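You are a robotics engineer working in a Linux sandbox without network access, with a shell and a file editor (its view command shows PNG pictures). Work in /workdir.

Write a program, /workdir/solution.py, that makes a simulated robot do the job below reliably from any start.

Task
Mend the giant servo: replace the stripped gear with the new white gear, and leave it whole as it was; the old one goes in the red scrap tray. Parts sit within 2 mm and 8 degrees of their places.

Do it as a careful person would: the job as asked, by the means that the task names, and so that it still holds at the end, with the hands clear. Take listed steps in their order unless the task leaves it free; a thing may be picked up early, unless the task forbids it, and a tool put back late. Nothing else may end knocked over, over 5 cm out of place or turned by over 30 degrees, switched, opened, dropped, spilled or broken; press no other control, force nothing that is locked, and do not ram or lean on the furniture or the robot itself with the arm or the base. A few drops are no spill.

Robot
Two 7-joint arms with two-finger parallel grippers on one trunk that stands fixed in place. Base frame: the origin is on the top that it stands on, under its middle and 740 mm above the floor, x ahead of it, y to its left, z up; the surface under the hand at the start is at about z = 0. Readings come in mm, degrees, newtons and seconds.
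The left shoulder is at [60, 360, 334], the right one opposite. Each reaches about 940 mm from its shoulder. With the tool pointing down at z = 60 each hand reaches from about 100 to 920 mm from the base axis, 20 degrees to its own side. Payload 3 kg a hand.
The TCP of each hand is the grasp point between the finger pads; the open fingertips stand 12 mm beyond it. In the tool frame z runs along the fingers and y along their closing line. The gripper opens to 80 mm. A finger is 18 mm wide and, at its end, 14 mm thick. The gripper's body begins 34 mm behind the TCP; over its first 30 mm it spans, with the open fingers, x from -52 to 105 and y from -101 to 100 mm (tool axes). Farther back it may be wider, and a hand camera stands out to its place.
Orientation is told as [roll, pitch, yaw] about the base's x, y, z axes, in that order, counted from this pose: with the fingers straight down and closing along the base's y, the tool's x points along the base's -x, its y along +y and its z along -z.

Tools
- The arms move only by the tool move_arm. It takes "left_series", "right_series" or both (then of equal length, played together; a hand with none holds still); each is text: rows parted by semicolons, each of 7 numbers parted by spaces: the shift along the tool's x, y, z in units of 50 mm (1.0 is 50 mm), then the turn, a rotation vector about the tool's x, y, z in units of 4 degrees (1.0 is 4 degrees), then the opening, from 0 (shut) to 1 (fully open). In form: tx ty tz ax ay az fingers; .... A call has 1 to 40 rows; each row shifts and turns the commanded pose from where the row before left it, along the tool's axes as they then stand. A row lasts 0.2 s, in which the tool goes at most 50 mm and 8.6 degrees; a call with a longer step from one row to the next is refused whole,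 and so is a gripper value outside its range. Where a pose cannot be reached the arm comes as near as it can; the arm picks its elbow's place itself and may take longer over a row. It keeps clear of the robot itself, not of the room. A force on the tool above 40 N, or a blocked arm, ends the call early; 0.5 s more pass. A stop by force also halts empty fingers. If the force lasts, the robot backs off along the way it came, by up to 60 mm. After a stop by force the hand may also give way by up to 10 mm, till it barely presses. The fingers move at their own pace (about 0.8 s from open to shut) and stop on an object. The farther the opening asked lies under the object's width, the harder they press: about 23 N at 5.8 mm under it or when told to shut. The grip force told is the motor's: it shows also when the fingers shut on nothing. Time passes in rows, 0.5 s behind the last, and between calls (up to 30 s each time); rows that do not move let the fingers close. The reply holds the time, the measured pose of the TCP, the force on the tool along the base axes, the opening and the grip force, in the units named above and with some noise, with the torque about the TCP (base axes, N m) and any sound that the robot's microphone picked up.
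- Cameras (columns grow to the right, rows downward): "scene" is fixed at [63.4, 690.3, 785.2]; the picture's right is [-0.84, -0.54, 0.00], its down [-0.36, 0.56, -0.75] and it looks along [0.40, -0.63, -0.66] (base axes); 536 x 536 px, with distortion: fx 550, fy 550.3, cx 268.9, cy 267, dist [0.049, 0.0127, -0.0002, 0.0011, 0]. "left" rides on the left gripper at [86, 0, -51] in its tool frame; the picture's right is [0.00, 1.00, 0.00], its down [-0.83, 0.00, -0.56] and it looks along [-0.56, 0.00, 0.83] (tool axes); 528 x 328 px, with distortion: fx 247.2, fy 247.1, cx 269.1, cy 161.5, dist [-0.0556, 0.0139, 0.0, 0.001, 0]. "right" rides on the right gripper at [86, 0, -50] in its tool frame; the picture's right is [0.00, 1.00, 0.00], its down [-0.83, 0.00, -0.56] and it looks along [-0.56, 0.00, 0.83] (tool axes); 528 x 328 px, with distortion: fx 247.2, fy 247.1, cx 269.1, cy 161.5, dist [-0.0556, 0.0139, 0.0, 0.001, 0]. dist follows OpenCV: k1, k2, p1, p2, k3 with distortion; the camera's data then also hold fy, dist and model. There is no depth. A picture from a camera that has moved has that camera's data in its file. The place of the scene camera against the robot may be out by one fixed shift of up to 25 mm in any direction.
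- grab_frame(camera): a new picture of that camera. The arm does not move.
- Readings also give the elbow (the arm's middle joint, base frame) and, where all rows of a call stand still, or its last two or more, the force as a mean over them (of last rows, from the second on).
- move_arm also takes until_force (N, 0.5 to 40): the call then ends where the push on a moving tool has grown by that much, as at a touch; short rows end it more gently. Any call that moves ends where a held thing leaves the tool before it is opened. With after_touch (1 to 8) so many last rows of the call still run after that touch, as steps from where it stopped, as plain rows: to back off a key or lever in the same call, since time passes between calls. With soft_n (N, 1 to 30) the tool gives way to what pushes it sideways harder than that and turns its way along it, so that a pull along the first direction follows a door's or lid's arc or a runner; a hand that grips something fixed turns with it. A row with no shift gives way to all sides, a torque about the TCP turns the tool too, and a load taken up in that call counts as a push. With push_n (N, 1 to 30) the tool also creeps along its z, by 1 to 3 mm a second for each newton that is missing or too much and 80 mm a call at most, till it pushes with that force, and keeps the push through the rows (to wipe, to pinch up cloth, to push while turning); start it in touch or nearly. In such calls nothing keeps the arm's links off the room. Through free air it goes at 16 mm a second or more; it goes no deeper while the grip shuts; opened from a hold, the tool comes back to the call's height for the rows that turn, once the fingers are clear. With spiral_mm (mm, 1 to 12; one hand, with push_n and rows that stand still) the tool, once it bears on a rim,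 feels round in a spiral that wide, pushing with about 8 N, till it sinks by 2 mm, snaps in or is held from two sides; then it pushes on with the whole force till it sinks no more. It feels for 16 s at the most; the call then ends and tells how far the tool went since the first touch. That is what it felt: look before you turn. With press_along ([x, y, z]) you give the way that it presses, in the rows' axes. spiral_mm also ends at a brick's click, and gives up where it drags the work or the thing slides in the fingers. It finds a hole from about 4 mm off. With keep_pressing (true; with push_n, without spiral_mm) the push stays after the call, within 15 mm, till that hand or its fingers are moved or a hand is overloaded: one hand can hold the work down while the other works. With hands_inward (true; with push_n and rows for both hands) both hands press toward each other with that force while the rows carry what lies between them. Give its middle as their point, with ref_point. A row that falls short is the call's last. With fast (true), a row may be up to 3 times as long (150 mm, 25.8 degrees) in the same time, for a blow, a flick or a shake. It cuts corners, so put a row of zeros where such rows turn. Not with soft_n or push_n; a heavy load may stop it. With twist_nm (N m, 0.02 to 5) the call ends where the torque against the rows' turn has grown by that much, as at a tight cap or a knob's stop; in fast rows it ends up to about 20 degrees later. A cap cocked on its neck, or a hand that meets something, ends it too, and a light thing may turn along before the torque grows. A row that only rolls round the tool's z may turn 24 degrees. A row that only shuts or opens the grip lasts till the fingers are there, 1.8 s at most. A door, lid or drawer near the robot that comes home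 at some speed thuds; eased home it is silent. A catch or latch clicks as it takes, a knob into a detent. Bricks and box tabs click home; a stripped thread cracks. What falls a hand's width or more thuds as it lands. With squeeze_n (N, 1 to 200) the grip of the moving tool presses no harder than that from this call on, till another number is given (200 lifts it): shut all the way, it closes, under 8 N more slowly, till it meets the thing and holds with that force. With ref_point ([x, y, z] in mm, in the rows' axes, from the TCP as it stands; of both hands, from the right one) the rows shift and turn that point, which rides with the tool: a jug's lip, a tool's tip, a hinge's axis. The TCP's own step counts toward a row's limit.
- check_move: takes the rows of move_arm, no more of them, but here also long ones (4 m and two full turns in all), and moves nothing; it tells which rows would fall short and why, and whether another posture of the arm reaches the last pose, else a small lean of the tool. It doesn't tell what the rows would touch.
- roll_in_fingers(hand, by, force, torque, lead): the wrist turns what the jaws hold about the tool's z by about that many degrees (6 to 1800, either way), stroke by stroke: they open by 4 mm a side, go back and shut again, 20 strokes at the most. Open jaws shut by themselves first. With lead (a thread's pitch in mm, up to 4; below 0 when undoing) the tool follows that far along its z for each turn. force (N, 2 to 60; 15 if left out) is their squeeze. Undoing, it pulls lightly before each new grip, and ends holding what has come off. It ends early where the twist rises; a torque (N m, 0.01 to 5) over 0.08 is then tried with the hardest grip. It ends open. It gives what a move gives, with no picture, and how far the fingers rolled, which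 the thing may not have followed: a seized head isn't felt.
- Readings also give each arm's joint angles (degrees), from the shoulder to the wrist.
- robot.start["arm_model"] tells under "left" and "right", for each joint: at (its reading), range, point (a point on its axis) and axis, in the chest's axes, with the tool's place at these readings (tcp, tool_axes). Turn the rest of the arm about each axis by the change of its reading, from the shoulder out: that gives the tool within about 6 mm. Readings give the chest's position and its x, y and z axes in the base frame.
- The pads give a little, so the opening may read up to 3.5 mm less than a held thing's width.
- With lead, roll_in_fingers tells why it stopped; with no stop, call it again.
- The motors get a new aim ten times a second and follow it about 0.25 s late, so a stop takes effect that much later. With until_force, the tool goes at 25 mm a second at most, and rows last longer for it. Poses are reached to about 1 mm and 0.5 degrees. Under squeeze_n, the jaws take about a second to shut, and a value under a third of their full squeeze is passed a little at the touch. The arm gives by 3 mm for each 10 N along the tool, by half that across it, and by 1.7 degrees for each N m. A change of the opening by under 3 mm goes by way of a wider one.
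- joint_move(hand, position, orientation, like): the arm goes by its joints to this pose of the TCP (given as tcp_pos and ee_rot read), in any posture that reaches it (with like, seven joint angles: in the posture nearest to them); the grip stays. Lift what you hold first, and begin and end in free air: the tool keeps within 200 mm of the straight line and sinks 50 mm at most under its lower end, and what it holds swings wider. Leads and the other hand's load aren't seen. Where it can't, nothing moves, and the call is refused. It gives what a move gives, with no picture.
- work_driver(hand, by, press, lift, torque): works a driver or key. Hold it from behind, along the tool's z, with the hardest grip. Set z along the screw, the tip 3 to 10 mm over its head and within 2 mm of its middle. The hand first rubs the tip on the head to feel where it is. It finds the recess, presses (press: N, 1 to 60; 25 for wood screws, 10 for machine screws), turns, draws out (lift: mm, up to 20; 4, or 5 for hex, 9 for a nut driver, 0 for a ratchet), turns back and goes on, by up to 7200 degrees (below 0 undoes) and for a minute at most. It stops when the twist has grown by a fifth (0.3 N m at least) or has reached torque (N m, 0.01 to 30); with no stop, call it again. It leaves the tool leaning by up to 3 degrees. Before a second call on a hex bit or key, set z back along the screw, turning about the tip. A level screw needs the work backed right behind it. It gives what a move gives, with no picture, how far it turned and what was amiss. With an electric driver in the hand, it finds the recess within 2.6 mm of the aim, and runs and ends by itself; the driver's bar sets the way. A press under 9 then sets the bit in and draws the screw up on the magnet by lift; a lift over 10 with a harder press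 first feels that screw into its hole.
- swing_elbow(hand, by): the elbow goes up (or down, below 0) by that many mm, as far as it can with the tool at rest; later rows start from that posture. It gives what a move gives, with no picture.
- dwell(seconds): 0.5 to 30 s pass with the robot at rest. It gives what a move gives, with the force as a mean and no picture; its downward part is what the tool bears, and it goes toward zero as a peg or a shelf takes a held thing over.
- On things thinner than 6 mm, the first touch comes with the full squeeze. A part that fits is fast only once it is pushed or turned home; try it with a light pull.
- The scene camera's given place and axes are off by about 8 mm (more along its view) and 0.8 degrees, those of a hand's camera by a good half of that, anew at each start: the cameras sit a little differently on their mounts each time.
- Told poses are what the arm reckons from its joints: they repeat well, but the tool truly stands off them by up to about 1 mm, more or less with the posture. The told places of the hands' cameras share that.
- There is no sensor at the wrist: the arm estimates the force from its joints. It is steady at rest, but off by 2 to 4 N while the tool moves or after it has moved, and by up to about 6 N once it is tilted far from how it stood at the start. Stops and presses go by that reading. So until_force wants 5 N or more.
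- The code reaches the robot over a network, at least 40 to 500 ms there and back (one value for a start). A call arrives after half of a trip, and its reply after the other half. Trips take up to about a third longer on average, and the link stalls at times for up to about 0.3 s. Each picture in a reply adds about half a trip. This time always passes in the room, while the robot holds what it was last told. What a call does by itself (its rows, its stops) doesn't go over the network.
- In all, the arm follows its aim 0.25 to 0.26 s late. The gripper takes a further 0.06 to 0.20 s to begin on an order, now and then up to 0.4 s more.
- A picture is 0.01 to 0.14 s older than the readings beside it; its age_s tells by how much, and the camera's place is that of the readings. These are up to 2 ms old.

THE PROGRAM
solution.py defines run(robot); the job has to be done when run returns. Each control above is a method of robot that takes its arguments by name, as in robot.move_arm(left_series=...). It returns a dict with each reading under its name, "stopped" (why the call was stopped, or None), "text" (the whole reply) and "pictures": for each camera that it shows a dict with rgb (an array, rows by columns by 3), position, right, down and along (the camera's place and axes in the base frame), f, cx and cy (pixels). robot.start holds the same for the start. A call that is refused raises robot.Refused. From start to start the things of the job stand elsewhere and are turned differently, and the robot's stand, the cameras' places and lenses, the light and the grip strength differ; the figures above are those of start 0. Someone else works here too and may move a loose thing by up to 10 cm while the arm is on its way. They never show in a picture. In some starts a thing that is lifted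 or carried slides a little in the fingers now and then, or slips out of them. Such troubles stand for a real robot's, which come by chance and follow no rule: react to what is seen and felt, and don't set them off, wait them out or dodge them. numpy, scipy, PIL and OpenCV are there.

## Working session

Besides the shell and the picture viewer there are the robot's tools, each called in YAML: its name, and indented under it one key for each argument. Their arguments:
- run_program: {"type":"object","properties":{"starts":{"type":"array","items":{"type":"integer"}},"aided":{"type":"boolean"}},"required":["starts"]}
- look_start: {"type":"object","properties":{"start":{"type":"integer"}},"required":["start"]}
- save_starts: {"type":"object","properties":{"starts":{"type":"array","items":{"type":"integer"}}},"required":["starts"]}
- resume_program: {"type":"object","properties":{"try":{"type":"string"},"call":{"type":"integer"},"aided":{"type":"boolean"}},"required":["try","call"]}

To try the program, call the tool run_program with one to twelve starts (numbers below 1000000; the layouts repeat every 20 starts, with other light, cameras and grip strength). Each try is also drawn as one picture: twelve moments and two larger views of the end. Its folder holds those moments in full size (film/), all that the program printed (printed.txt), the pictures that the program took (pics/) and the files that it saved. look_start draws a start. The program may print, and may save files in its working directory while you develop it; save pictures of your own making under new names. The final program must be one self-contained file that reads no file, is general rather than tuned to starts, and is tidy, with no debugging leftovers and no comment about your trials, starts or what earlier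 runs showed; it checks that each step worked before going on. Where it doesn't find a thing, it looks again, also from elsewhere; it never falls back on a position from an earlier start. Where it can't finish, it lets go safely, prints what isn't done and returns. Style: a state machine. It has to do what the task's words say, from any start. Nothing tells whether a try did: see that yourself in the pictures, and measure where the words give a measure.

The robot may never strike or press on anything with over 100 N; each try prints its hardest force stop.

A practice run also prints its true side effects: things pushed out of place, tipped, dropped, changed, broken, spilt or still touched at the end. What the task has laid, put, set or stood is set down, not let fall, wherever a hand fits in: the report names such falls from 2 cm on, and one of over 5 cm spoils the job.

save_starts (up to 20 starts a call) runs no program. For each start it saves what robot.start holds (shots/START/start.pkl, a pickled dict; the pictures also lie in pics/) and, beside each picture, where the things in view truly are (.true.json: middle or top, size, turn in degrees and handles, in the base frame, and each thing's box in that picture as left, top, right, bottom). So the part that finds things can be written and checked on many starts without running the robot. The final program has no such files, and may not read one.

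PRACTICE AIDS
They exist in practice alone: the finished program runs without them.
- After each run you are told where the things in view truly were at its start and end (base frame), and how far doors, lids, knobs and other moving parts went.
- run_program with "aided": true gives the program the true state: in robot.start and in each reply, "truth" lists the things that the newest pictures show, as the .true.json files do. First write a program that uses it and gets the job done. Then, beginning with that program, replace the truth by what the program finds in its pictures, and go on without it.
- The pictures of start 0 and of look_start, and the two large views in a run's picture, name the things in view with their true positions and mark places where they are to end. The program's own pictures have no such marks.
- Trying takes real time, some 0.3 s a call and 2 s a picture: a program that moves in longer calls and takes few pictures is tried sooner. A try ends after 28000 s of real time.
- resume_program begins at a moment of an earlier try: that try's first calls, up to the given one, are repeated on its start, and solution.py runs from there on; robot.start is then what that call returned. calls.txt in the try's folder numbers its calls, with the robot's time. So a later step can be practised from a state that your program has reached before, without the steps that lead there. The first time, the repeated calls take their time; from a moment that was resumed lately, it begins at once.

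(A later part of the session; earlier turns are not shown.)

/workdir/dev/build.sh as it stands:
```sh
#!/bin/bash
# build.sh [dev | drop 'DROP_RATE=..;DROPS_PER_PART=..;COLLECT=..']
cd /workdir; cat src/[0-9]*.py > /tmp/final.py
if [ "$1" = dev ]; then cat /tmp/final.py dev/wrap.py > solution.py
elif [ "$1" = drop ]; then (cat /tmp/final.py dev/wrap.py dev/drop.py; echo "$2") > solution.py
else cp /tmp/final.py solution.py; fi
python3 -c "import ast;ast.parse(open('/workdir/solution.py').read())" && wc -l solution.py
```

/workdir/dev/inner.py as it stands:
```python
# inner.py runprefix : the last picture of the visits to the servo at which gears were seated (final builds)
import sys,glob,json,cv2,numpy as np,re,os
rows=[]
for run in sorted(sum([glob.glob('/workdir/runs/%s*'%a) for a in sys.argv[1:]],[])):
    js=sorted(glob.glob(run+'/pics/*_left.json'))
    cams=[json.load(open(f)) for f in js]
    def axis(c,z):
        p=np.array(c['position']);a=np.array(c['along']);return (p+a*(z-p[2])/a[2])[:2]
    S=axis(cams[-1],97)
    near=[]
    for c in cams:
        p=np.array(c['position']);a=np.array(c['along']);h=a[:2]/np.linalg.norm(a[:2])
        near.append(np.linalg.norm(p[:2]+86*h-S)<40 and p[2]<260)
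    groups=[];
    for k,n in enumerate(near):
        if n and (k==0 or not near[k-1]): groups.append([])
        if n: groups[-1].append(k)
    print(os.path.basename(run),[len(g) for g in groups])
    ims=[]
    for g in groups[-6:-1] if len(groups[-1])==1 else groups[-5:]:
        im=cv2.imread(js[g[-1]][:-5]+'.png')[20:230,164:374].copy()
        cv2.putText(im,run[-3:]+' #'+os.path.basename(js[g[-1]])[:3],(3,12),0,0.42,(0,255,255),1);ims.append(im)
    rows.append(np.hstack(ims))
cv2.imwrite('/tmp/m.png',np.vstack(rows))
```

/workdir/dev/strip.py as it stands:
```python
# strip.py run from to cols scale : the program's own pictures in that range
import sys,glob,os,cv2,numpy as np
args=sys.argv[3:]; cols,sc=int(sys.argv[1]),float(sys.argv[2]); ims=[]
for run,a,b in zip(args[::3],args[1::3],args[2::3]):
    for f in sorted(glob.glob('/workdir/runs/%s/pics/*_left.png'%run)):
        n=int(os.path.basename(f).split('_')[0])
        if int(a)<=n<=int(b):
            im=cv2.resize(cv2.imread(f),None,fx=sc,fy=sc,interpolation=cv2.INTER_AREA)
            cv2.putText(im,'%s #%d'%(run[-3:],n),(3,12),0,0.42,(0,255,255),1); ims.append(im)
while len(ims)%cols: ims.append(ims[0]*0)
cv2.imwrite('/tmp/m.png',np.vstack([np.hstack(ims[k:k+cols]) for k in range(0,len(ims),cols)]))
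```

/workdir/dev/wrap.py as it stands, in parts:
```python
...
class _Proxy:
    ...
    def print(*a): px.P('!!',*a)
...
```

View /tmp/m.png

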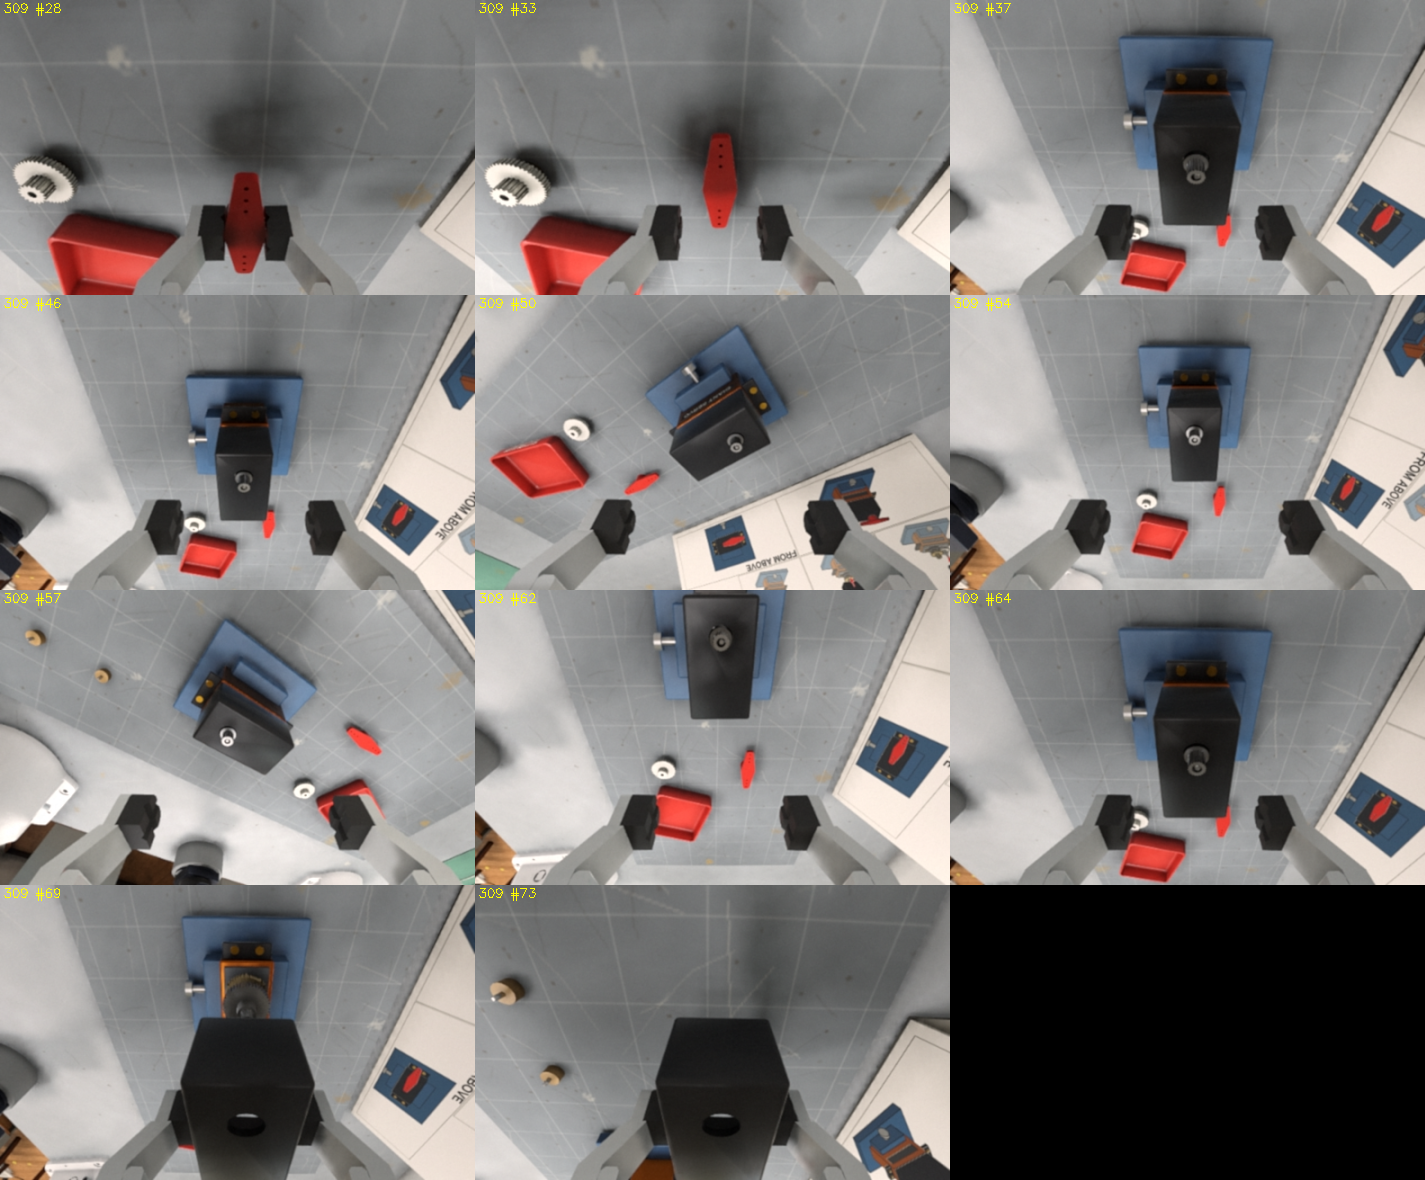

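```bash
cd /workdir && sed -n 314,425p src/50_job.py
```

```text
    def best_tool_pose(self, options, terrain):
        """Of the options (cost, tool pose), the cheapest at which the hand fits and which the arm reaches.

        A pose is raised a little where the fingertips would graze the ground.
        """
        fingers, fitting = finger_points(self.grip.opening), []
        for cost, tool in options:
            rise = np.clip(terrain.overlap(tool(fingers), 0) + 1.0, 0, 3)
            tightness = self.tightness(tool.raised(rise), terrain)
            if tightness is not None:
                fitting.append((cost + rise + 1.5 * tightness, tool.raised(rise)))
        missed = []
        for _, tool in sorted(fitting, key=itemgetter(0)):
            if any(norm(tool.p - other.p) < 25 and norm(turn_vector(tool.R.T @ other.R)) < 19 for other in missed):
                continue
            if self.hand.can_follow(self.way_to(tool, terrain)):
                return tool
            missed.append(tool)
        return None

    def holding(self):
        return abs(self.hand.opening - self.grip.width) < 4

    def check_hold(self, view):
        """Measure how the part sits in the fingers, where it may have slid down, swung or twisted."""
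        part, tool = self.part, view.tool
        if not self.holding():
            raise Setback(f"the {part.name} has left the fingers")
        expected = tool * self.hold
        pose, agreement = refine([view], part.model, expected, HELD, [], pivot=tool.p)
        slides = np.outer(np.arange(-4, part.headroom - 5, 0.7), [0, 0, -1])
        swung = [expected.nudged([0, 0, 0, *(angle * tool.R[:, 1])], tool.p) for angle in range(-24, 25, 4)]
        if not part.is_round:
            swung += [expected * Pose(R=about_z(angle)) for angle in range(-21, 22, 3)]
        slid, better = best_match(view, part.model, [(guess.R, guess.p + slides) for guess in swung], HELD, [], 3)
        if better > max(SEEN, agreement + 0.08):
            print(f"the {part.name} has shifted in the fingers")
            pose, agreement = slid, better
        part.pose = pose if agreement > SEEN else expected
        self.hold = tool.inv() * part.pose

    def lower_onto(self, height):
        """Set the held part down by touch on a surface at about that height."""
        end = self.hand.aim.raised(height - self.part.model.lowest(self.hand.aim * self.hold))
        left = self.hand.feel_down(end, (3, 4), (-5, 1))
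        if not self.holding():
            raise Setback(f"the {self.part.name} has left the fingers")
        if abs(left) > 3.5:
            raise Setback(f"the {self.part.name} did not come to rest where it should")

    def let_go(self, state, sink=0.0):
        self.part.lies_at(self.hand.pose * self.hold, SET_DOWN)
        self.hold, self.placed_by = None, state
        self.pressed = False
        self.hand.set_fingers(self.grip.opening, sink)
        return State.CHECK

    def views_around(self, middle):
        """Look around the middle from several sides, then all over the board; yields (view, its middle, its span)."""
        under_hand = np.r_[self.hand.pose.p[:2], middle[2]]
        spots = [(middle, 230, 0), (under_hand, 230, 0)] + [(middle, 230, yaw) for yaw in (-70, 70, -140)]
        spots += [(self.bench.board([0, y, 0]), 300, yaw) for yaw in (0, -90) for y in (-130, -330, 130, 330)]
        for target, distance, yaw in spots:
            self.mind_posture()
            if self.try_travel(self.viewpoint(target, distance, self.work_yaw + yaw)):
                yield self.look(), target, 0.75 * distance

    def seek(self, thing, middle):
        """Look for an upright thing until it is found; returns the view that shows it."""
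        for view, target, span in self.views_around(middle):
            if self.bench.find(thing, view, target, span):
                return view
        raise Setback(f"the {thing.name} is nowhere to be seen")

    def seek_part(self):
        """Look for the part, which may have fallen, and examine from three sides whatever resembles it."""
        part, bench = self.part, self.bench
        distance = 145 + part.model.radius
        for view, target, span in self.views_around(np.r_[part.pose.p[:2], BOARD_TOP + 20]):
            for hint in bench.hints(part, view, target, span):
                goals = [self.viewpoint(hint, distance, self.work_yaw + yaw) for yaw in (55, 0, -55, -110)]
                views = list(islice((self.look() for goal in goals if self.try_travel(goal, 80)), 3))
                if views and bench.identify(part, [view, *views][-3:], hint):
                    return
        raise Setback(f"the {part.name} is nowhere to be seen")

    def carry_to_free_spot(self, attitudes, leans=()):
        """Take the part over a free spot in the best of the attitudes, each given as (cost, rotation).

        Spots are preferred at which the hand can come back with each of the leans.
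        """
        part, bench = self.part, self.bench
        terrain, options = bench.terrain(part), []
        for (spot_cost, spot), (cost, rotation) in product(bench.parking_spots(part), attitudes):
            tool = Pose(spot - part.model.foot(rotation), rotation) * self.hold.inv()
            comebacks = [Pose(spot + [0, 0, 22], pointing(tool.yaw, lean)) for lean in leans]
            cost += 4 * sum(self.tightness(comeback, terrain) is None for comeback in comebacks)
            options.append((spot_cost + cost + self.awkwardness(tool), tool))
        tool = self.best_tool_pose(options, terrain)
        if tool is None:
            raise Setback(f"there is no room to put the {part.name} down")
        self.travel(tool.raised(part.headroom + 12))
        self.look()
        if bench.terrain(part).room((tool * self.hold).p) < part.model.radius + 5:
            raise Setback("something has come into the way")

    # ---- the states

    def find_servo(self):
        for hand in (self.idle_hand, self.hand):
            hand.follow([hand.pose.at_height(max(hand.pose.p[2], self.REST[2]))])
```

```bash
cd /workdir && cat > solution.py <<'EOF'
def run(robot):
    print(robot.start["stopped"])
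    print(robot.start["text"])
EOF
```

```text
(no output)
```

resume_program:
  try: "041_start309"
  call: 33
  aided: true

```text
start 309: the program ran to its end; ended at 55 s after 0 calls; force stops 0; side effects: none; picture: runs/042_start309/film.png
truly, at the start (base frame, mm): white gear middle [287.0, -20.0, 27.0], turned -90.0 degrees; gear cover middle [357.0, 140.0, 89.0], turned -90.0 degrees; red servo arm middle [357.0, 156.0, 117.0], turned -90.0 degrees; red scrap tray top [298.0, -115.0, 16.0], turned -109.0 degrees; servo leaflet middle [640.0, 119.0, 133.0], turned -91.0 degrees; clamped giant servo middle [357.0, 140.0, 66.0], turned -90.0 degrees; red scrap tray middle [298.0, -115.0, 23.0], turned -109.0 degrees; servo project board middle [357.0, 140.0, 14.0], turned -90.0 degrees
truly, at the end (base frame, mm): white gear middle [287.0, -20.0, 27.0], turned -90.0 degrees; output gear middle [356.0, 156.0, 106.0], turned -90.0 degrees; gear cover middle [356.0, 141.0, 90.0], turned -89.0 degrees; red servo arm middle [397.0, -20.0, 19.0], turned -90.0 degrees; clamped giant servo middle [356.0, 141.0, 66.0], turned -90.0 degrees; servo project board middle [357.0, 140.0, 14.0], turned -90.0 degrees; servo leaflet middle [640.0, 119.0, 133.0], turned -91.0 degrees; red scrap tray middle [298.0, -115.0, 23.0], turned -109.0 degrees; white signal plug middle [387.0, -642.0, 5.0], turned -90.0 degrees
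stopped in row 9 (left hand): the held thing left the tool; the commanded pose is now the measured one
time: 55.0
left_tcp_pos: [355.7, 140.3, 174.3]
left_ee_rot: [-0.2, 0.0, -89.4]
left_ft_force: [-0.1, -0.2, -1.2]
left_wrist_torque: [-0.04, -0.24, -0.02]
left_opening: 0.0
left_grasp_force: 18.6
left_joint angles: [27.6, -14.0, 9.8, 161.2, 4.5, 32.8, -56.1]
left_elbow: [56.1, 346.2, 660.1]
right_tcp_pos: [298.6, -649.7, 399.8]
right_ee_rot: [0.0, 0.0, 0.1]
right_ft_force: [0.0, 1.3, 1.4]
right_wrist_torque: [-0.13, -0.09, -0.11]
right_opening: 80.0
right_grasp_force: 0.0
right_joint angles: [-1.5, -44.3, -38.6, 139.2, -26.3, 79.3, -26.1]
right_elbow: [-116.1, -407.1, 605.0]
left joints allow a turn about the tool's z of: [160.0, -210.0]
chest position: [0.2, -0.1, 334.1]
chest axes: [[1.0, 0.0, 0.0], [0.0, 1.0, 0.0], [0.0, 0.0, 1.0]]
stopped in row 9 (left hand): the held thing left the tool; the commanded pose is now the measured one
```

```bash
cd /workdir && dev/build.sh && cmp solution.py keep/solution_041.py && echo restored
```

```text
1605 solution.py
restored
```

View /workdir/start0/pics/000_scene.png

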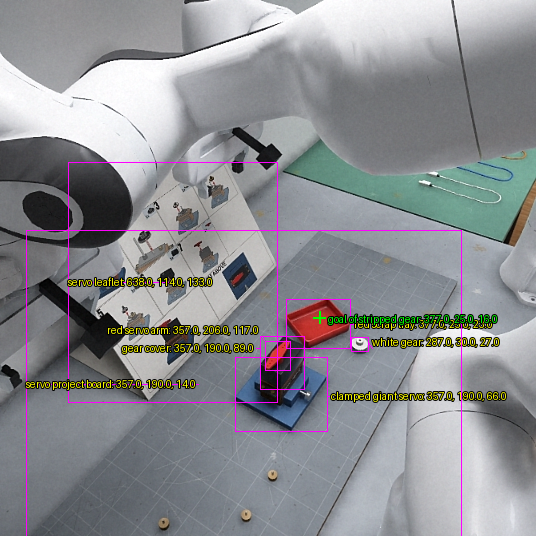

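run_program:
  starts: [310,311,312,313,314,315,316,317,318,319]
  aided: false

```text
start 310: the program ran to its end; ended at 295 s after 192 calls; force stops 0; side effects: none; picture: runs/043_start310/film.png
truly, at the start (base frame, mm): white gear middle [287.0, 30.0, 27.0], turned -90.0 degrees; gear cover middle [357.0, 190.0, 89.0], turned -90.0 degrees; red servo arm middle [357.0, 206.0, 117.0], turned -90.0 degrees; red scrap tray top [372.0, 0.0, 16.0], turned -176.0 degrees; servo leaflet middle [642.0, 169.0, 133.0], turned -90.0 degrees; red scrap tray middle [372.0, 0.0, 23.0], turned -176.0 degrees; clamped giant servo middle [357.0, 190.0, 66.0], turned -90.0 degrees; servo project board middle [357.0, 190.0, 14.0], turned -90.0 degrees
truly, at the end (base frame, mm): gear cover middle [356.0, 190.0, 89.0], turned -89.0 degrees; red servo arm middle [356.0, 206.0, 117.0], turned -89.0 degrees; stripped gear middle [374.0, 0.0, 23.0], turned -89.0 degrees; red scrap tray top [372.0, 0.0, 16.0], turned -176.0 degrees; clamped giant servo middle [356.0, 190.0, 66.0], turned -90.0 degrees; servo project board middle [357.0, 190.0, 14.0], turned -90.0 degrees; red scrap tray middle [372.0, 0.0, 23.0], turned -176.0 degrees; servo leaflet middle [642.0, 169.0, 133.0], turned -90.0 degrees; white signal plug middle [387.0, -592.0, 5.0], turned -90.0 degrees
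the servo is mended

start 311: the program ran to its end; ended at 267 s after 196 calls; force stops 0; side effects: none; picture: runs/043_start311/film.png
truly, at the start (base frame, mm): white gear middle [287.0, -120.0, 27.0], turned -90.0 degrees; gear cover middle [357.0, 40.0, 89.0], turned -90.0 degrees; red servo arm middle [357.0, 56.0, 117.0], turned -90.0 degrees; red scrap tray top [405.0, -80.0, 16.0], turned 8.0 degrees; servo leaflet middle [646.0, 17.0, 133.0], turned -92.0 degrees; red scrap tray middle [405.0, -80.0, 23.0], turned 8.0 degrees; clamped giant servo middle [357.0, 40.0, 66.0], turned -90.0 degrees
truly, at the end (base frame, mm): gear cover middle [357.0, 40.0, 89.0], turned -90.0 degrees; red servo arm middle [357.0, 56.0, 117.0], turned -90.0 degrees; stripped gear middle [406.0, -81.0, 23.0], turned -110.0 degrees; red scrap tray top [405.0, -80.0, 16.0], turned 8.0 degrees; clamped giant servo middle [357.0, 40.0, 66.0], turned -90.0 degrees; servo project board middle [357.0, 40.0, 14.0], turned -90.0 degrees; red scrap tray middle [405.0, -80.0, 23.0], turned 8.0 degrees; servo leaflet middle [646.0, 17.0, 133.0], turned -92.0 degrees; white signal plug middle [387.0, -742.0, 5.0], turned -90.0 degrees
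the servo is mended

start 312: the program ran to its end; ended at 372 s after 238 calls; force stops 0; side effects: none; picture: runs/043_start312/film.png
truly, at the start (base frame, mm): white gear middle [237.0, -120.0, 27.0], turned -90.0 degrees; gear cover middle [307.0, 40.0, 89.0], turned -90.0 degrees; red servo arm middle [307.0, 56.0, 117.0], turned -90.0 degrees; red scrap tray top [353.0, -96.0, 16.0], turned 95.0 degrees; servo leaflet middle [595.0, 39.0, 133.0], turned -91.0 degrees; clamped giant servo middle [307.0, 40.0, 66.0], turned -90.0 degrees; servo project board middle [307.0, 40.0, 14.0], turned -90.0 degrees
truly, at the end (base frame, mm): gear cover middle [307.0, 41.0, 89.0], turned -89.0 degrees; red servo arm middle [307.0, 56.0, 117.0], turned -90.0 degrees; stripped gear middle [353.0, -96.0, 23.0], turned -90.0 degrees; red scrap tray top [353.0, -96.0, 16.0], turned 95.0 degrees; clamped giant servo middle [307.0, 41.0, 66.0], turned -90.0 degrees; servo project board middle [307.0, 40.0, 14.0], turned -90.0 degrees; red scrap tray middle [353.0, -96.0, 23.0], turned 95.0 degrees; servo leaflet middle [595.0, 39.0, 133.0], turned -91.0 degrees; white signal plug middle [337.0, -742.0, 5.0], turned -90.0 degrees
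CHECK: the servo arm does not sit right
the servo is mended

start 313: the program ran to its end; ended at 295 s after 192 calls; force stops 0; side effects: none; picture: runs/043_start313/film.png
truly, at the start (base frame, mm): white gear middle [287.0, -20.0, 27.0], turned -90.0 degrees; gear cover middle [357.0, 140.0, 89.0], turned -90.0 degrees; red servo arm middle [357.0, 156.0, 117.0], turned -90.0 degrees; red scrap tray top [387.0, -140.0, 16.0], turned -90.0 degrees; servo leaflet middle [642.0, 168.0, 133.0], turned -89.0 degrees; red scrap tray middle [387.0, -140.0, 23.0], turned -90.0 degrees; clamped giant servo middle [357.0, 140.0, 66.0], turned -90.0 degrees; servo project board middle [357.0, 140.0, 14.0], turned -90.0 degrees
truly, at the end (base frame, mm): gear cover middle [356.0, 141.0, 89.0], turned -89.0 degrees; red servo arm middle [356.0, 156.0, 117.0], turned -89.0 degrees; stripped gear middle [387.0, -140.0, 23.0], turned -89.0 degrees; red scrap tray top [387.0, -140.0, 16.0], turned -90.0 degrees; clamped giant servo middle [356.0, 141.0, 66.0], turned -90.0 degrees; servo project board middle [357.0, 140.0, 14.0], turned -90.0 degrees; servo leaflet middle [642.0, 168.0, 133.0], turned -89.0 degrees; red scrap tray middle [387.0, -140.0, 23.0], turned -90.0 degrees; white signal plug middle [387.0, -642.0, 5.0], turned -90.0 degrees
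the servo is mended

start 314: the program ran to its end; ended at 250 s after 192 calls; force stops 0; side effects: none; picture: runs/043_start314/film.png
truly, at the start (base frame, mm): white gear middle [287.0, 30.0, 27.0], turned -90.0 degrees; gear cover middle [357.0, 190.0, 89.0], turned -90.0 degrees; red servo arm middle [357.0, 206.0, 117.0], turned -90.0 degrees; red scrap tray top [293.0, -64.0, 16.0], turned -137.0 degrees; servo leaflet middle [650.0, 188.0, 133.0], turned -89.0 degrees; clamped giant servo middle [357.0, 190.0, 66.0], turned -90.0 degrees
truly, at the end (base frame, mm): gear cover middle [357.0, 190.0, 89.0], turned -90.0 degrees; red servo arm middle [357.0, 206.0, 117.0], turned -90.0 degrees; stripped gear middle [293.0, -61.0, 23.0], turned -90.0 degrees; red scrap tray top [293.0, -64.0, 16.0], turned -137.0 degrees; clamped giant servo middle [357.0, 190.0, 66.0], turned -90.0 degrees; servo project board middle [357.0, 190.0, 14.0], turned -90.0 degrees; servo leaflet middle [650.0, 188.0, 133.0], turned -89.0 degrees; red scrap tray middle [293.0, -64.0, 23.0], turned -137.0 degrees; white signal plug middle [387.0, -592.0, 5.0], turned -90.0 degrees
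the servo is mended

start 315: the program ran to its end; ended at 267 s after 195 calls; force stops 0; side effects: none; picture: runs/043_start315/film.png
truly, at the start (base frame, mm): white gear middle [237.0, -70.0, 27.0], turned -90.0 degrees; gear cover middle [307.0, 90.0, 89.0], turned -90.0 degrees; red servo arm middle [307.0, 106.0, 117.0], turned -90.0 degrees; red scrap tray top [231.0, -160.0, 16.0], turned 178.0 degrees; servo leaflet middle [589.0, 90.0, 133.0], turned -90.0 degrees; clamped giant servo middle [307.0, 90.0, 66.0], turned -90.0 degrees; servo project board middle [307.0, 90.0, 14.0], turned -90.0 degrees
truly, at the end (base frame, mm): gear cover middle [306.0, 90.0, 89.0], turned -90.0 degrees; red servo arm middle [306.0, 106.0, 117.0], turned -90.0 degrees; stripped gear middle [231.0, -158.0, 23.0], turned -91.0 degrees; red scrap tray top [231.0, -160.0, 16.0], turned 178.0 degrees; clamped giant servo middle [306.0, 90.0, 66.0], turned -90.0 degrees; servo project board middle [307.0, 90.0, 14.0], turned -90.0 degrees; servo leaflet middle [589.0, 90.0, 133.0], turned -90.0 degrees; red scrap tray middle [231.0, -160.0, 23.0], turned 178.0 degrees; white signal plug middle [337.0, -692.0, 5.0], turned -90.0 degrees
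the servo is mended

start 316: the program ran to its end; ended at 282 s after 186 calls; force stops 0; side effects: none; picture: runs/043_start316/film.png
truly, at the start (base frame, mm): white gear middle [287.0, -120.0, 27.0], turned -90.0 degrees; gear cover middle [357.0, 40.0, 89.0], turned -90.0 degrees; red servo arm middle [357.0, 56.0, 117.0], turned -90.0 degrees; red scrap tray top [244.0, -204.0, 16.0], turned -162.0 degrees; servo leaflet middle [642.0, 58.0, 133.0], turned -92.0 degrees; clamped giant servo middle [357.0, 40.0, 66.0], turned -90.0 degrees; servo project board middle [357.0, 40.0, 14.0], turned -90.0 degrees; red scrap tray middle [244.0, -204.0, 23.0], turned -162.0 degrees
truly, at the end (base frame, mm): gear cover middle [357.0, 40.0, 89.0], turned -90.0 degrees; red servo arm middle [357.0, 56.0, 117.0], turned -90.0 degrees; stripped gear middle [244.0, -205.0, 23.0], turned -89.0 degrees; red scrap tray top [244.0, -204.0, 16.0], turned -162.0 degrees; clamped giant servo middle [357.0, 40.0, 66.0], turned -90.0 degrees; servo project board middle [357.0, 40.0, 14.0], turned -90.0 degrees; servo leaflet middle [642.0, 58.0, 133.0], turned -92.0 degrees; red scrap tray middle [244.0, -204.0, 23.0], turned -162.0 degrees; white signal plug middle [387.0, -742.0, 5.0], turned -90.0 degrees
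the servo is mended

start 317: the program ran to its end; ended at 283 s after 192 calls; force stops 0; side effects: none; picture: runs/043_start317/film.png
truly, at the start (base frame, mm): white gear middle [287.0, -20.0, 27.0], turned -90.0 degrees; gear cover middle [357.0, 140.0, 89.0], turned -90.0 degrees; red servo arm middle [357.0, 156.0, 117.0], turned -90.0 degrees; servo leaflet middle [639.0, 140.0, 133.0], turned -90.0 degrees; clamped giant servo middle [357.0, 140.0, 66.0], turned -90.0 degrees
truly, at the end (base frame, mm): gear cover middle [357.0, 140.0, 89.0], turned -89.0 degrees; red servo arm middle [357.0, 156.0, 117.0], turned -90.0 degrees; stripped gear middle [261.0, -114.0, 23.0], turned -93.0 degrees; red scrap tray top [260.0, -114.0, 16.0], turned 41.0 degrees; clamped giant servo middle [357.0, 140.0, 66.0], turned -90.0 degrees; servo project board middle [357.0, 140.0, 14.0], turned -90.0 degrees; servo leaflet middle [639.0, 140.0, 133.0], turned -90.0 degrees; red scrap tray middle [260.0, -114.0, 23.0], turned 41.0 degrees; white signal plug middle [387.0, -642.0, 5.0], turned -90.0 degrees
the servo is mended

start 318: the program ran to its end; ended at 257 s after 190 calls; force stops 0; side effects: none; picture: runs/043_start318/film.png
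truly, at the start (base frame, mm): white gear middle [287.0, -120.0, 27.0], turned -90.0 degrees; gear cover middle [357.0, 40.0, 89.0], turned -90.0 degrees; red servo arm middle [357.0, 56.0, 117.0], turned -90.0 degrees; red scrap tray top [197.0, -134.0, 16.0], turned 23.0 degrees; servo leaflet middle [645.0, 47.0, 133.0], turned -89.0 degrees; clamped giant servo middle [357.0, 40.0, 66.0], turned -90.0 degrees; servo project board middle [357.0, 40.0, 14.0], turned -90.0 degrees
truly, at the end (base frame, mm): gear cover middle [357.0, 41.0, 89.0], turned -90.0 degrees; red servo arm middle [357.0, 56.0, 117.0], turned -90.0 degrees; stripped gear middle [197.0, -133.0, 23.0], turned -89.0 degrees; red scrap tray top [197.0, -134.0, 16.0], turned 23.0 degrees; clamped giant servo middle [357.0, 41.0, 66.0], turned -90.0 degrees; servo project board middle [357.0, 40.0, 14.0], turned -90.0 degrees; servo leaflet middle [645.0, 47.0, 133.0], turned -89.0 degrees; red scrap tray middle [197.0, -134.0, 23.0], turned 23.0 degrees; white signal plug middle [387.0, -742.0, 5.0], turned -90.0 degrees
the servo is mended

start 319: the program ran to its end; ended at 259 s after 193 calls; force stops 0; side effects: none; picture: runs/043_start319/film.png
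truly, at the start (base frame, mm): white gear middle [287.0, 30.0, 27.0], turned -90.0 degrees; gear cover middle [357.0, 190.0, 89.0], turned -90.0 degrees; red servo arm middle [357.0, 206.0, 117.0], turned -90.0 degrees; red scrap tray top [386.0, 42.0, 16.0], turned -36.0 degrees; servo leaflet middle [644.0, 188.0, 133.0], turned -91.0 degrees; red scrap tray middle [386.0, 42.0, 23.0], turned -36.0 degrees; clamped giant servo middle [357.0, 190.0, 66.0], turned -90.0 degrees; servo project board middle [357.0, 190.0, 14.0], turned -90.0 degrees
truly, at the end (base frame, mm): gear cover middle [356.0, 190.0, 89.0], turned -90.0 degrees; red servo arm middle [356.0, 206.0, 117.0], turned -90.0 degrees; stripped gear middle [386.0, 42.0, 23.0], turned -89.0 degrees; red scrap tray top [386.0, 42.0, 16.0], turned -36.0 degrees; clamped giant servo middle [356.0, 190.0, 66.0], turned -90.0 degrees; servo project board middle [357.0, 190.0, 14.0], turned -90.0 degrees; red scrap tray middle [386.0, 42.0, 23.0], turned -36.0 degrees; servo leaflet middle [644.0, 188.0, 133.0], turned -91.0 degrees; white signal plug middle [387.0, -592.0, 5.0], turned -90.0 degrees
the servo is mended
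```

```bash
cd /workdir && python3 dev/inner.py 043 && cp /tmp/m.png /tmp/inner043.png && ls runs/043_start312/pics/*_left.png | tail -22 | xargs -n1 basename | tr '\n' ' ' && python3 dev/strip.py 4 0.7 043_start312 205 300
```

```text
043_start310 [3, 2, 2, 2, 2, 2, 2, 2, 2, 2, 2, 1]
043_start311 [3, 2, 2, 2, 2, 2, 2, 2, 2, 2, 2, 1]
043_start312 [3, 2, 2, 2, 2, 2, 2, 2, 2, 2, 2, 5, 1]
043_start313 [3, 2, 2, 2, 2, 2, 2, 2, 2, 2, 2, 1]
043_start314 [3, 2, 2, 2, 2, 2, 2, 2, 2, 2, 2, 1]
043_start315 [3, 2, 2, 2, 2, 2, 2, 2, 2, 3, 2, 1]
043_start316 [3, 2, 2, 2, 2, 2, 2, 2, 2, 2, 2, 1]
043_start317 [3, 2, 2, 2, 2, 2, 2, 2, 2, 2, 2, 1]
043_start318 [3, 2, 2, 2, 2, 2, 2, 2, 2, 2, 2, 1]
043_start319 [3, 2, 2, 2, 2, 2, 2, 2, 2, 2, 2, 1]
191_left.png 196_left.png 198_left.png 204_left.png 207_left.png 213_left.png 217_left.png 219_left.png 223_left.png 227_left.png 232_left.png 238_left.png 242_left.png 245_left.png 248_left.png 253_left.png 255_left.png 259_left.png 262_left.png 269_left.png 272_left.png 274_left.png 
```

View /tmp/inner043.png

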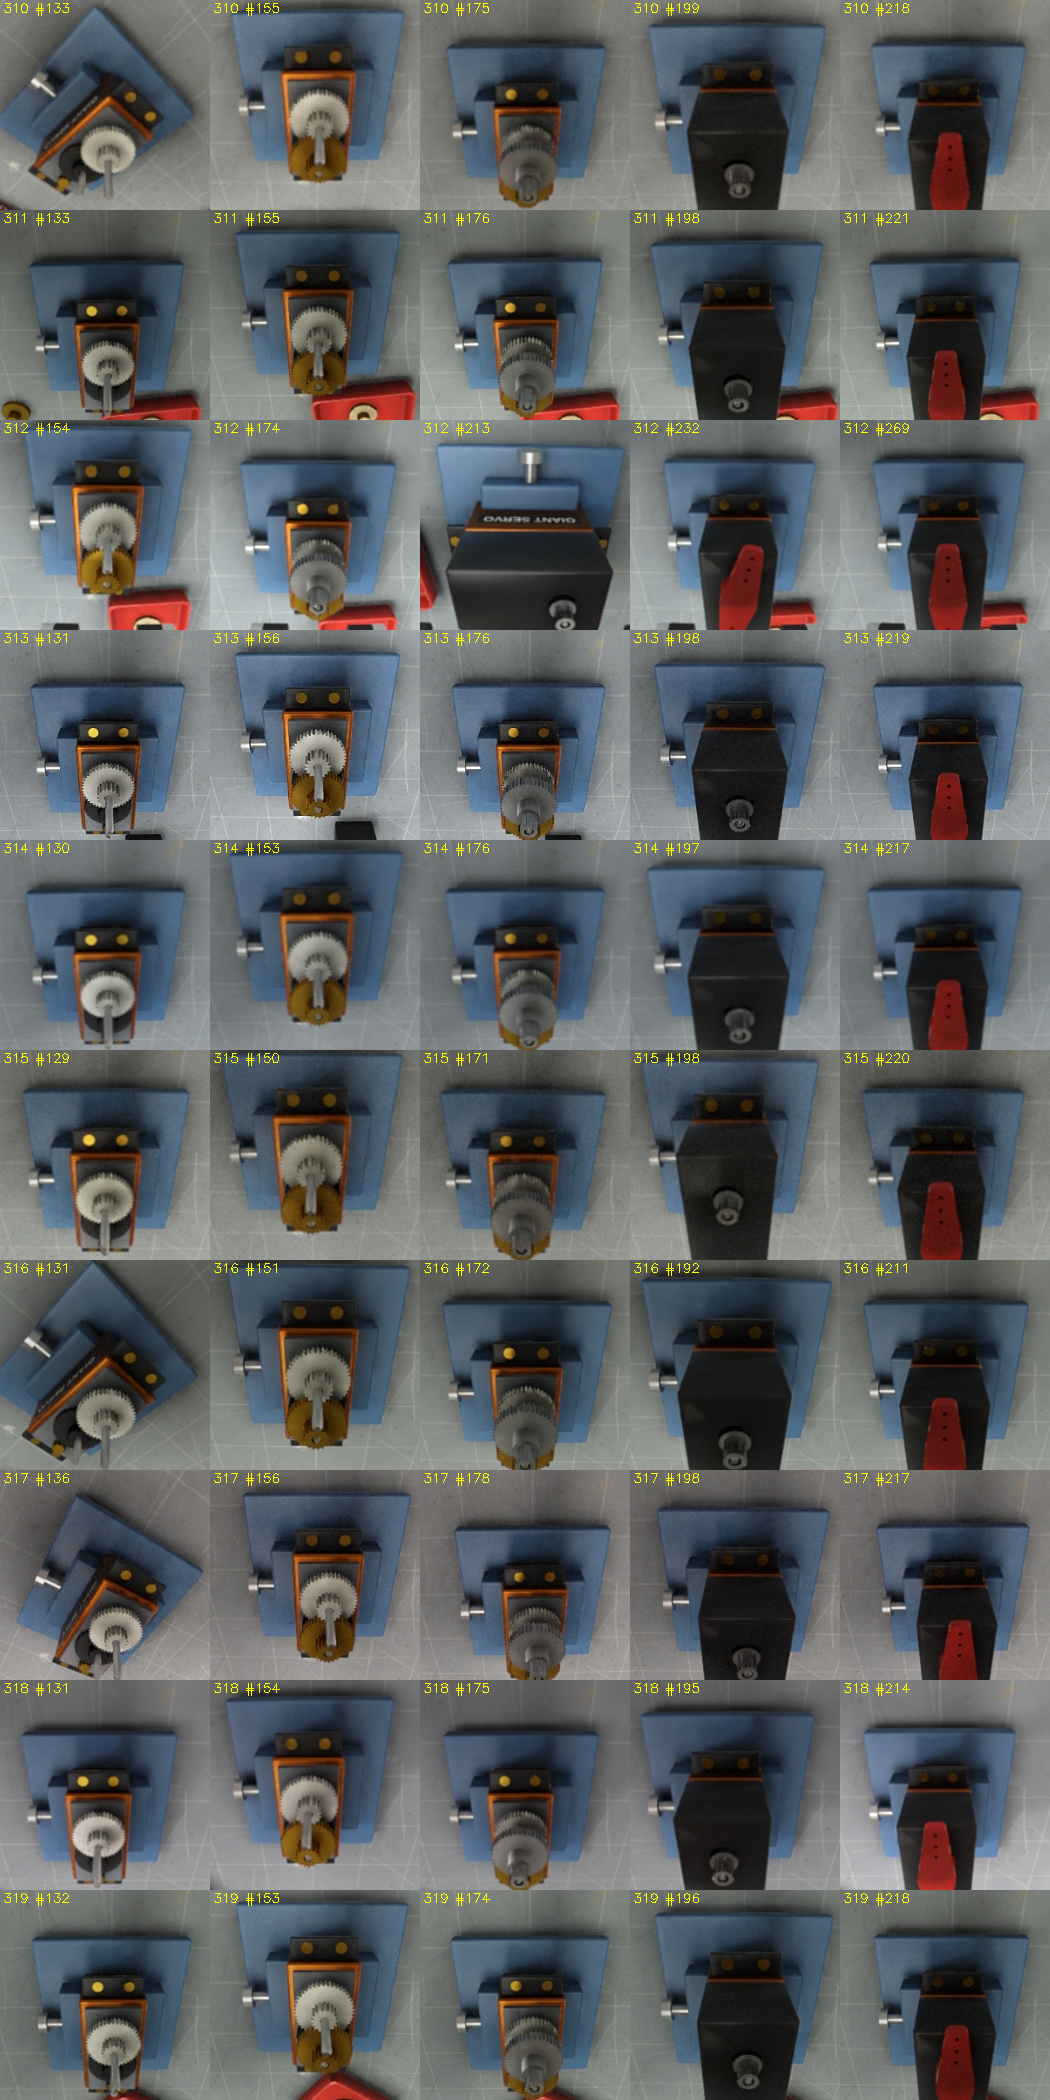

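View /tmp/m.png

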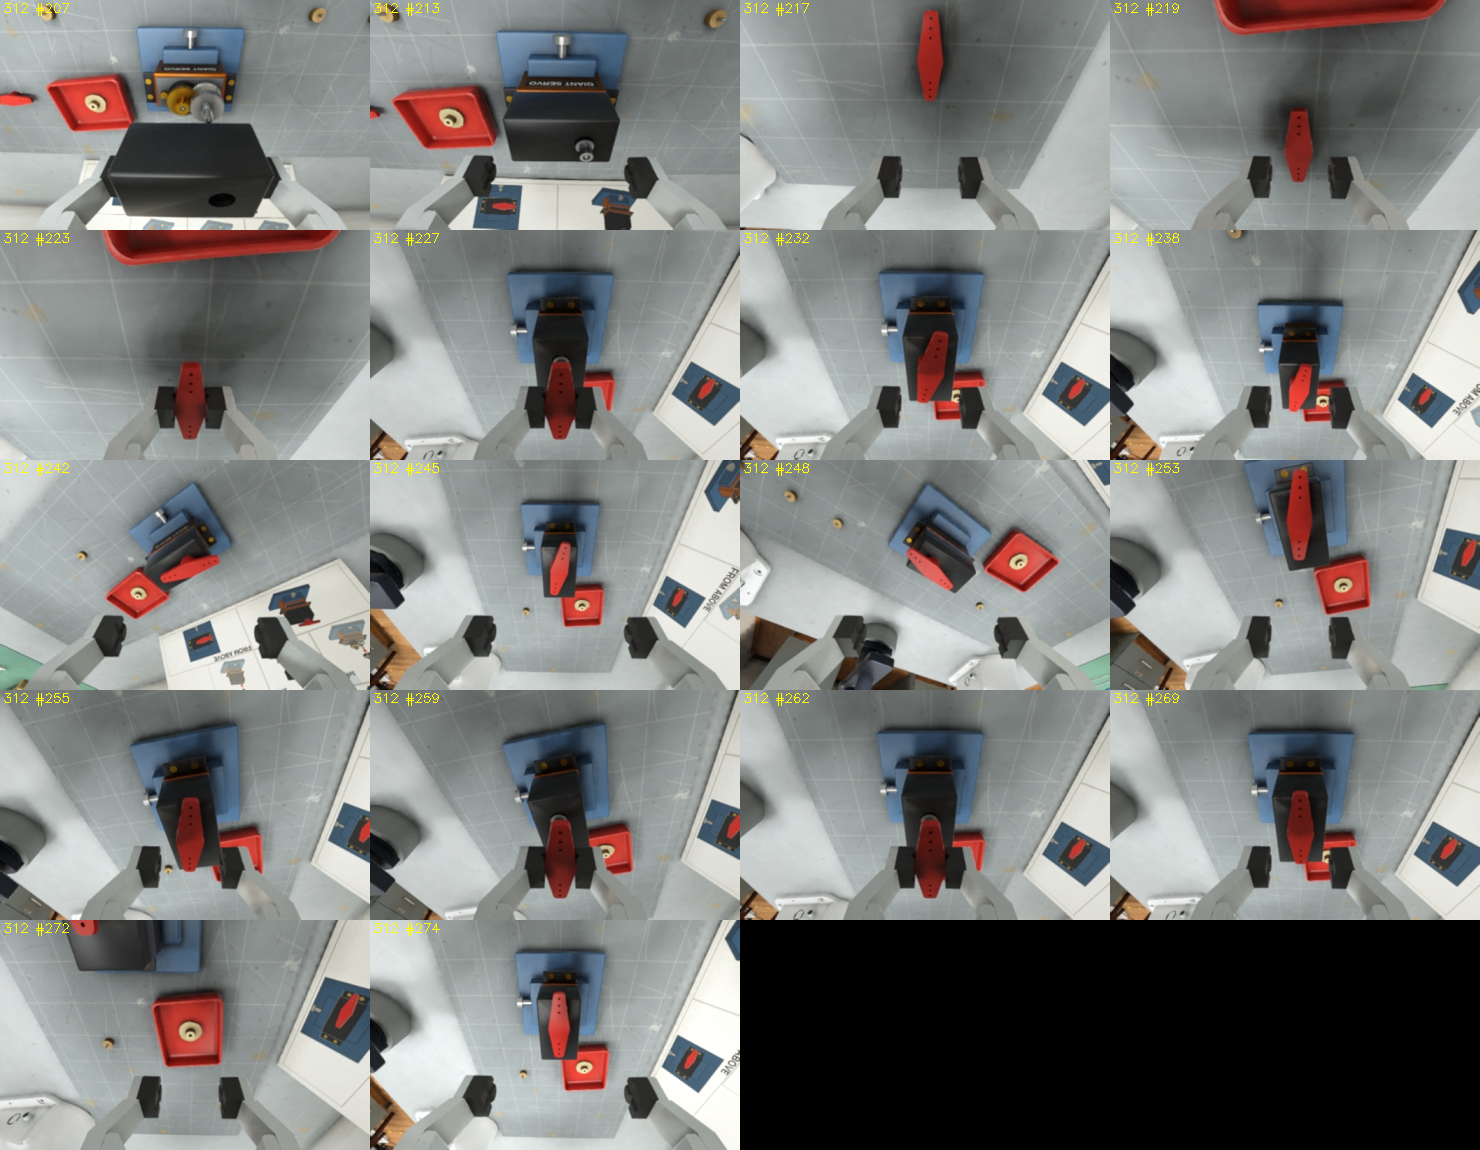

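```bash
cd /workdir && cmp solution.py keep/solution_041.py && echo "final file = the one tried" && grep -n "#" solution.py | grep -v "# -" ; python3 -m pyflakes solution.py 2>/dev/null; cat runs/04[13]_start3*/printed.txt | sort | uniq -c
```

```text
final file = the one tried
203:        grazing = 0.35 * np.linalg.norm(rays, axis=1) * np.all(self.faces == self.other_faces, axis=1)  # for marks
225:# Colours as ranges of redness, yellowness and brightness, each measured against the picture's grey.
335:# In the tool's frame: the underside of the gripper's body, of the box and the camera at its sides and of the wrist,
336:# and that of all the places around the wrist which the end of the forearm may take.
343:# How far a pose (x, y, z and the turns about them) may be off before a look.
685:    for roll, flip in product((0, 90, 180, 270), (0, 180)):  # attitudes with much the same outline
1102:    PATIENCE = 70  # states that one step may take
1105:    # Shifts (across and along the servo) and turns that are tried in order when a part does not go home.
1516:                return self.let_go(State.SEAT, sink=1.5)  # the least upward tug would undo the catch
      1 CHECK: the servo arm does not sit right
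      1 LIFT: a move was stopped
      1 the gear cover stops 5.5 mm above its seat
      1 the servo arm has shifted in the fingers
     20 the servo is mended
```

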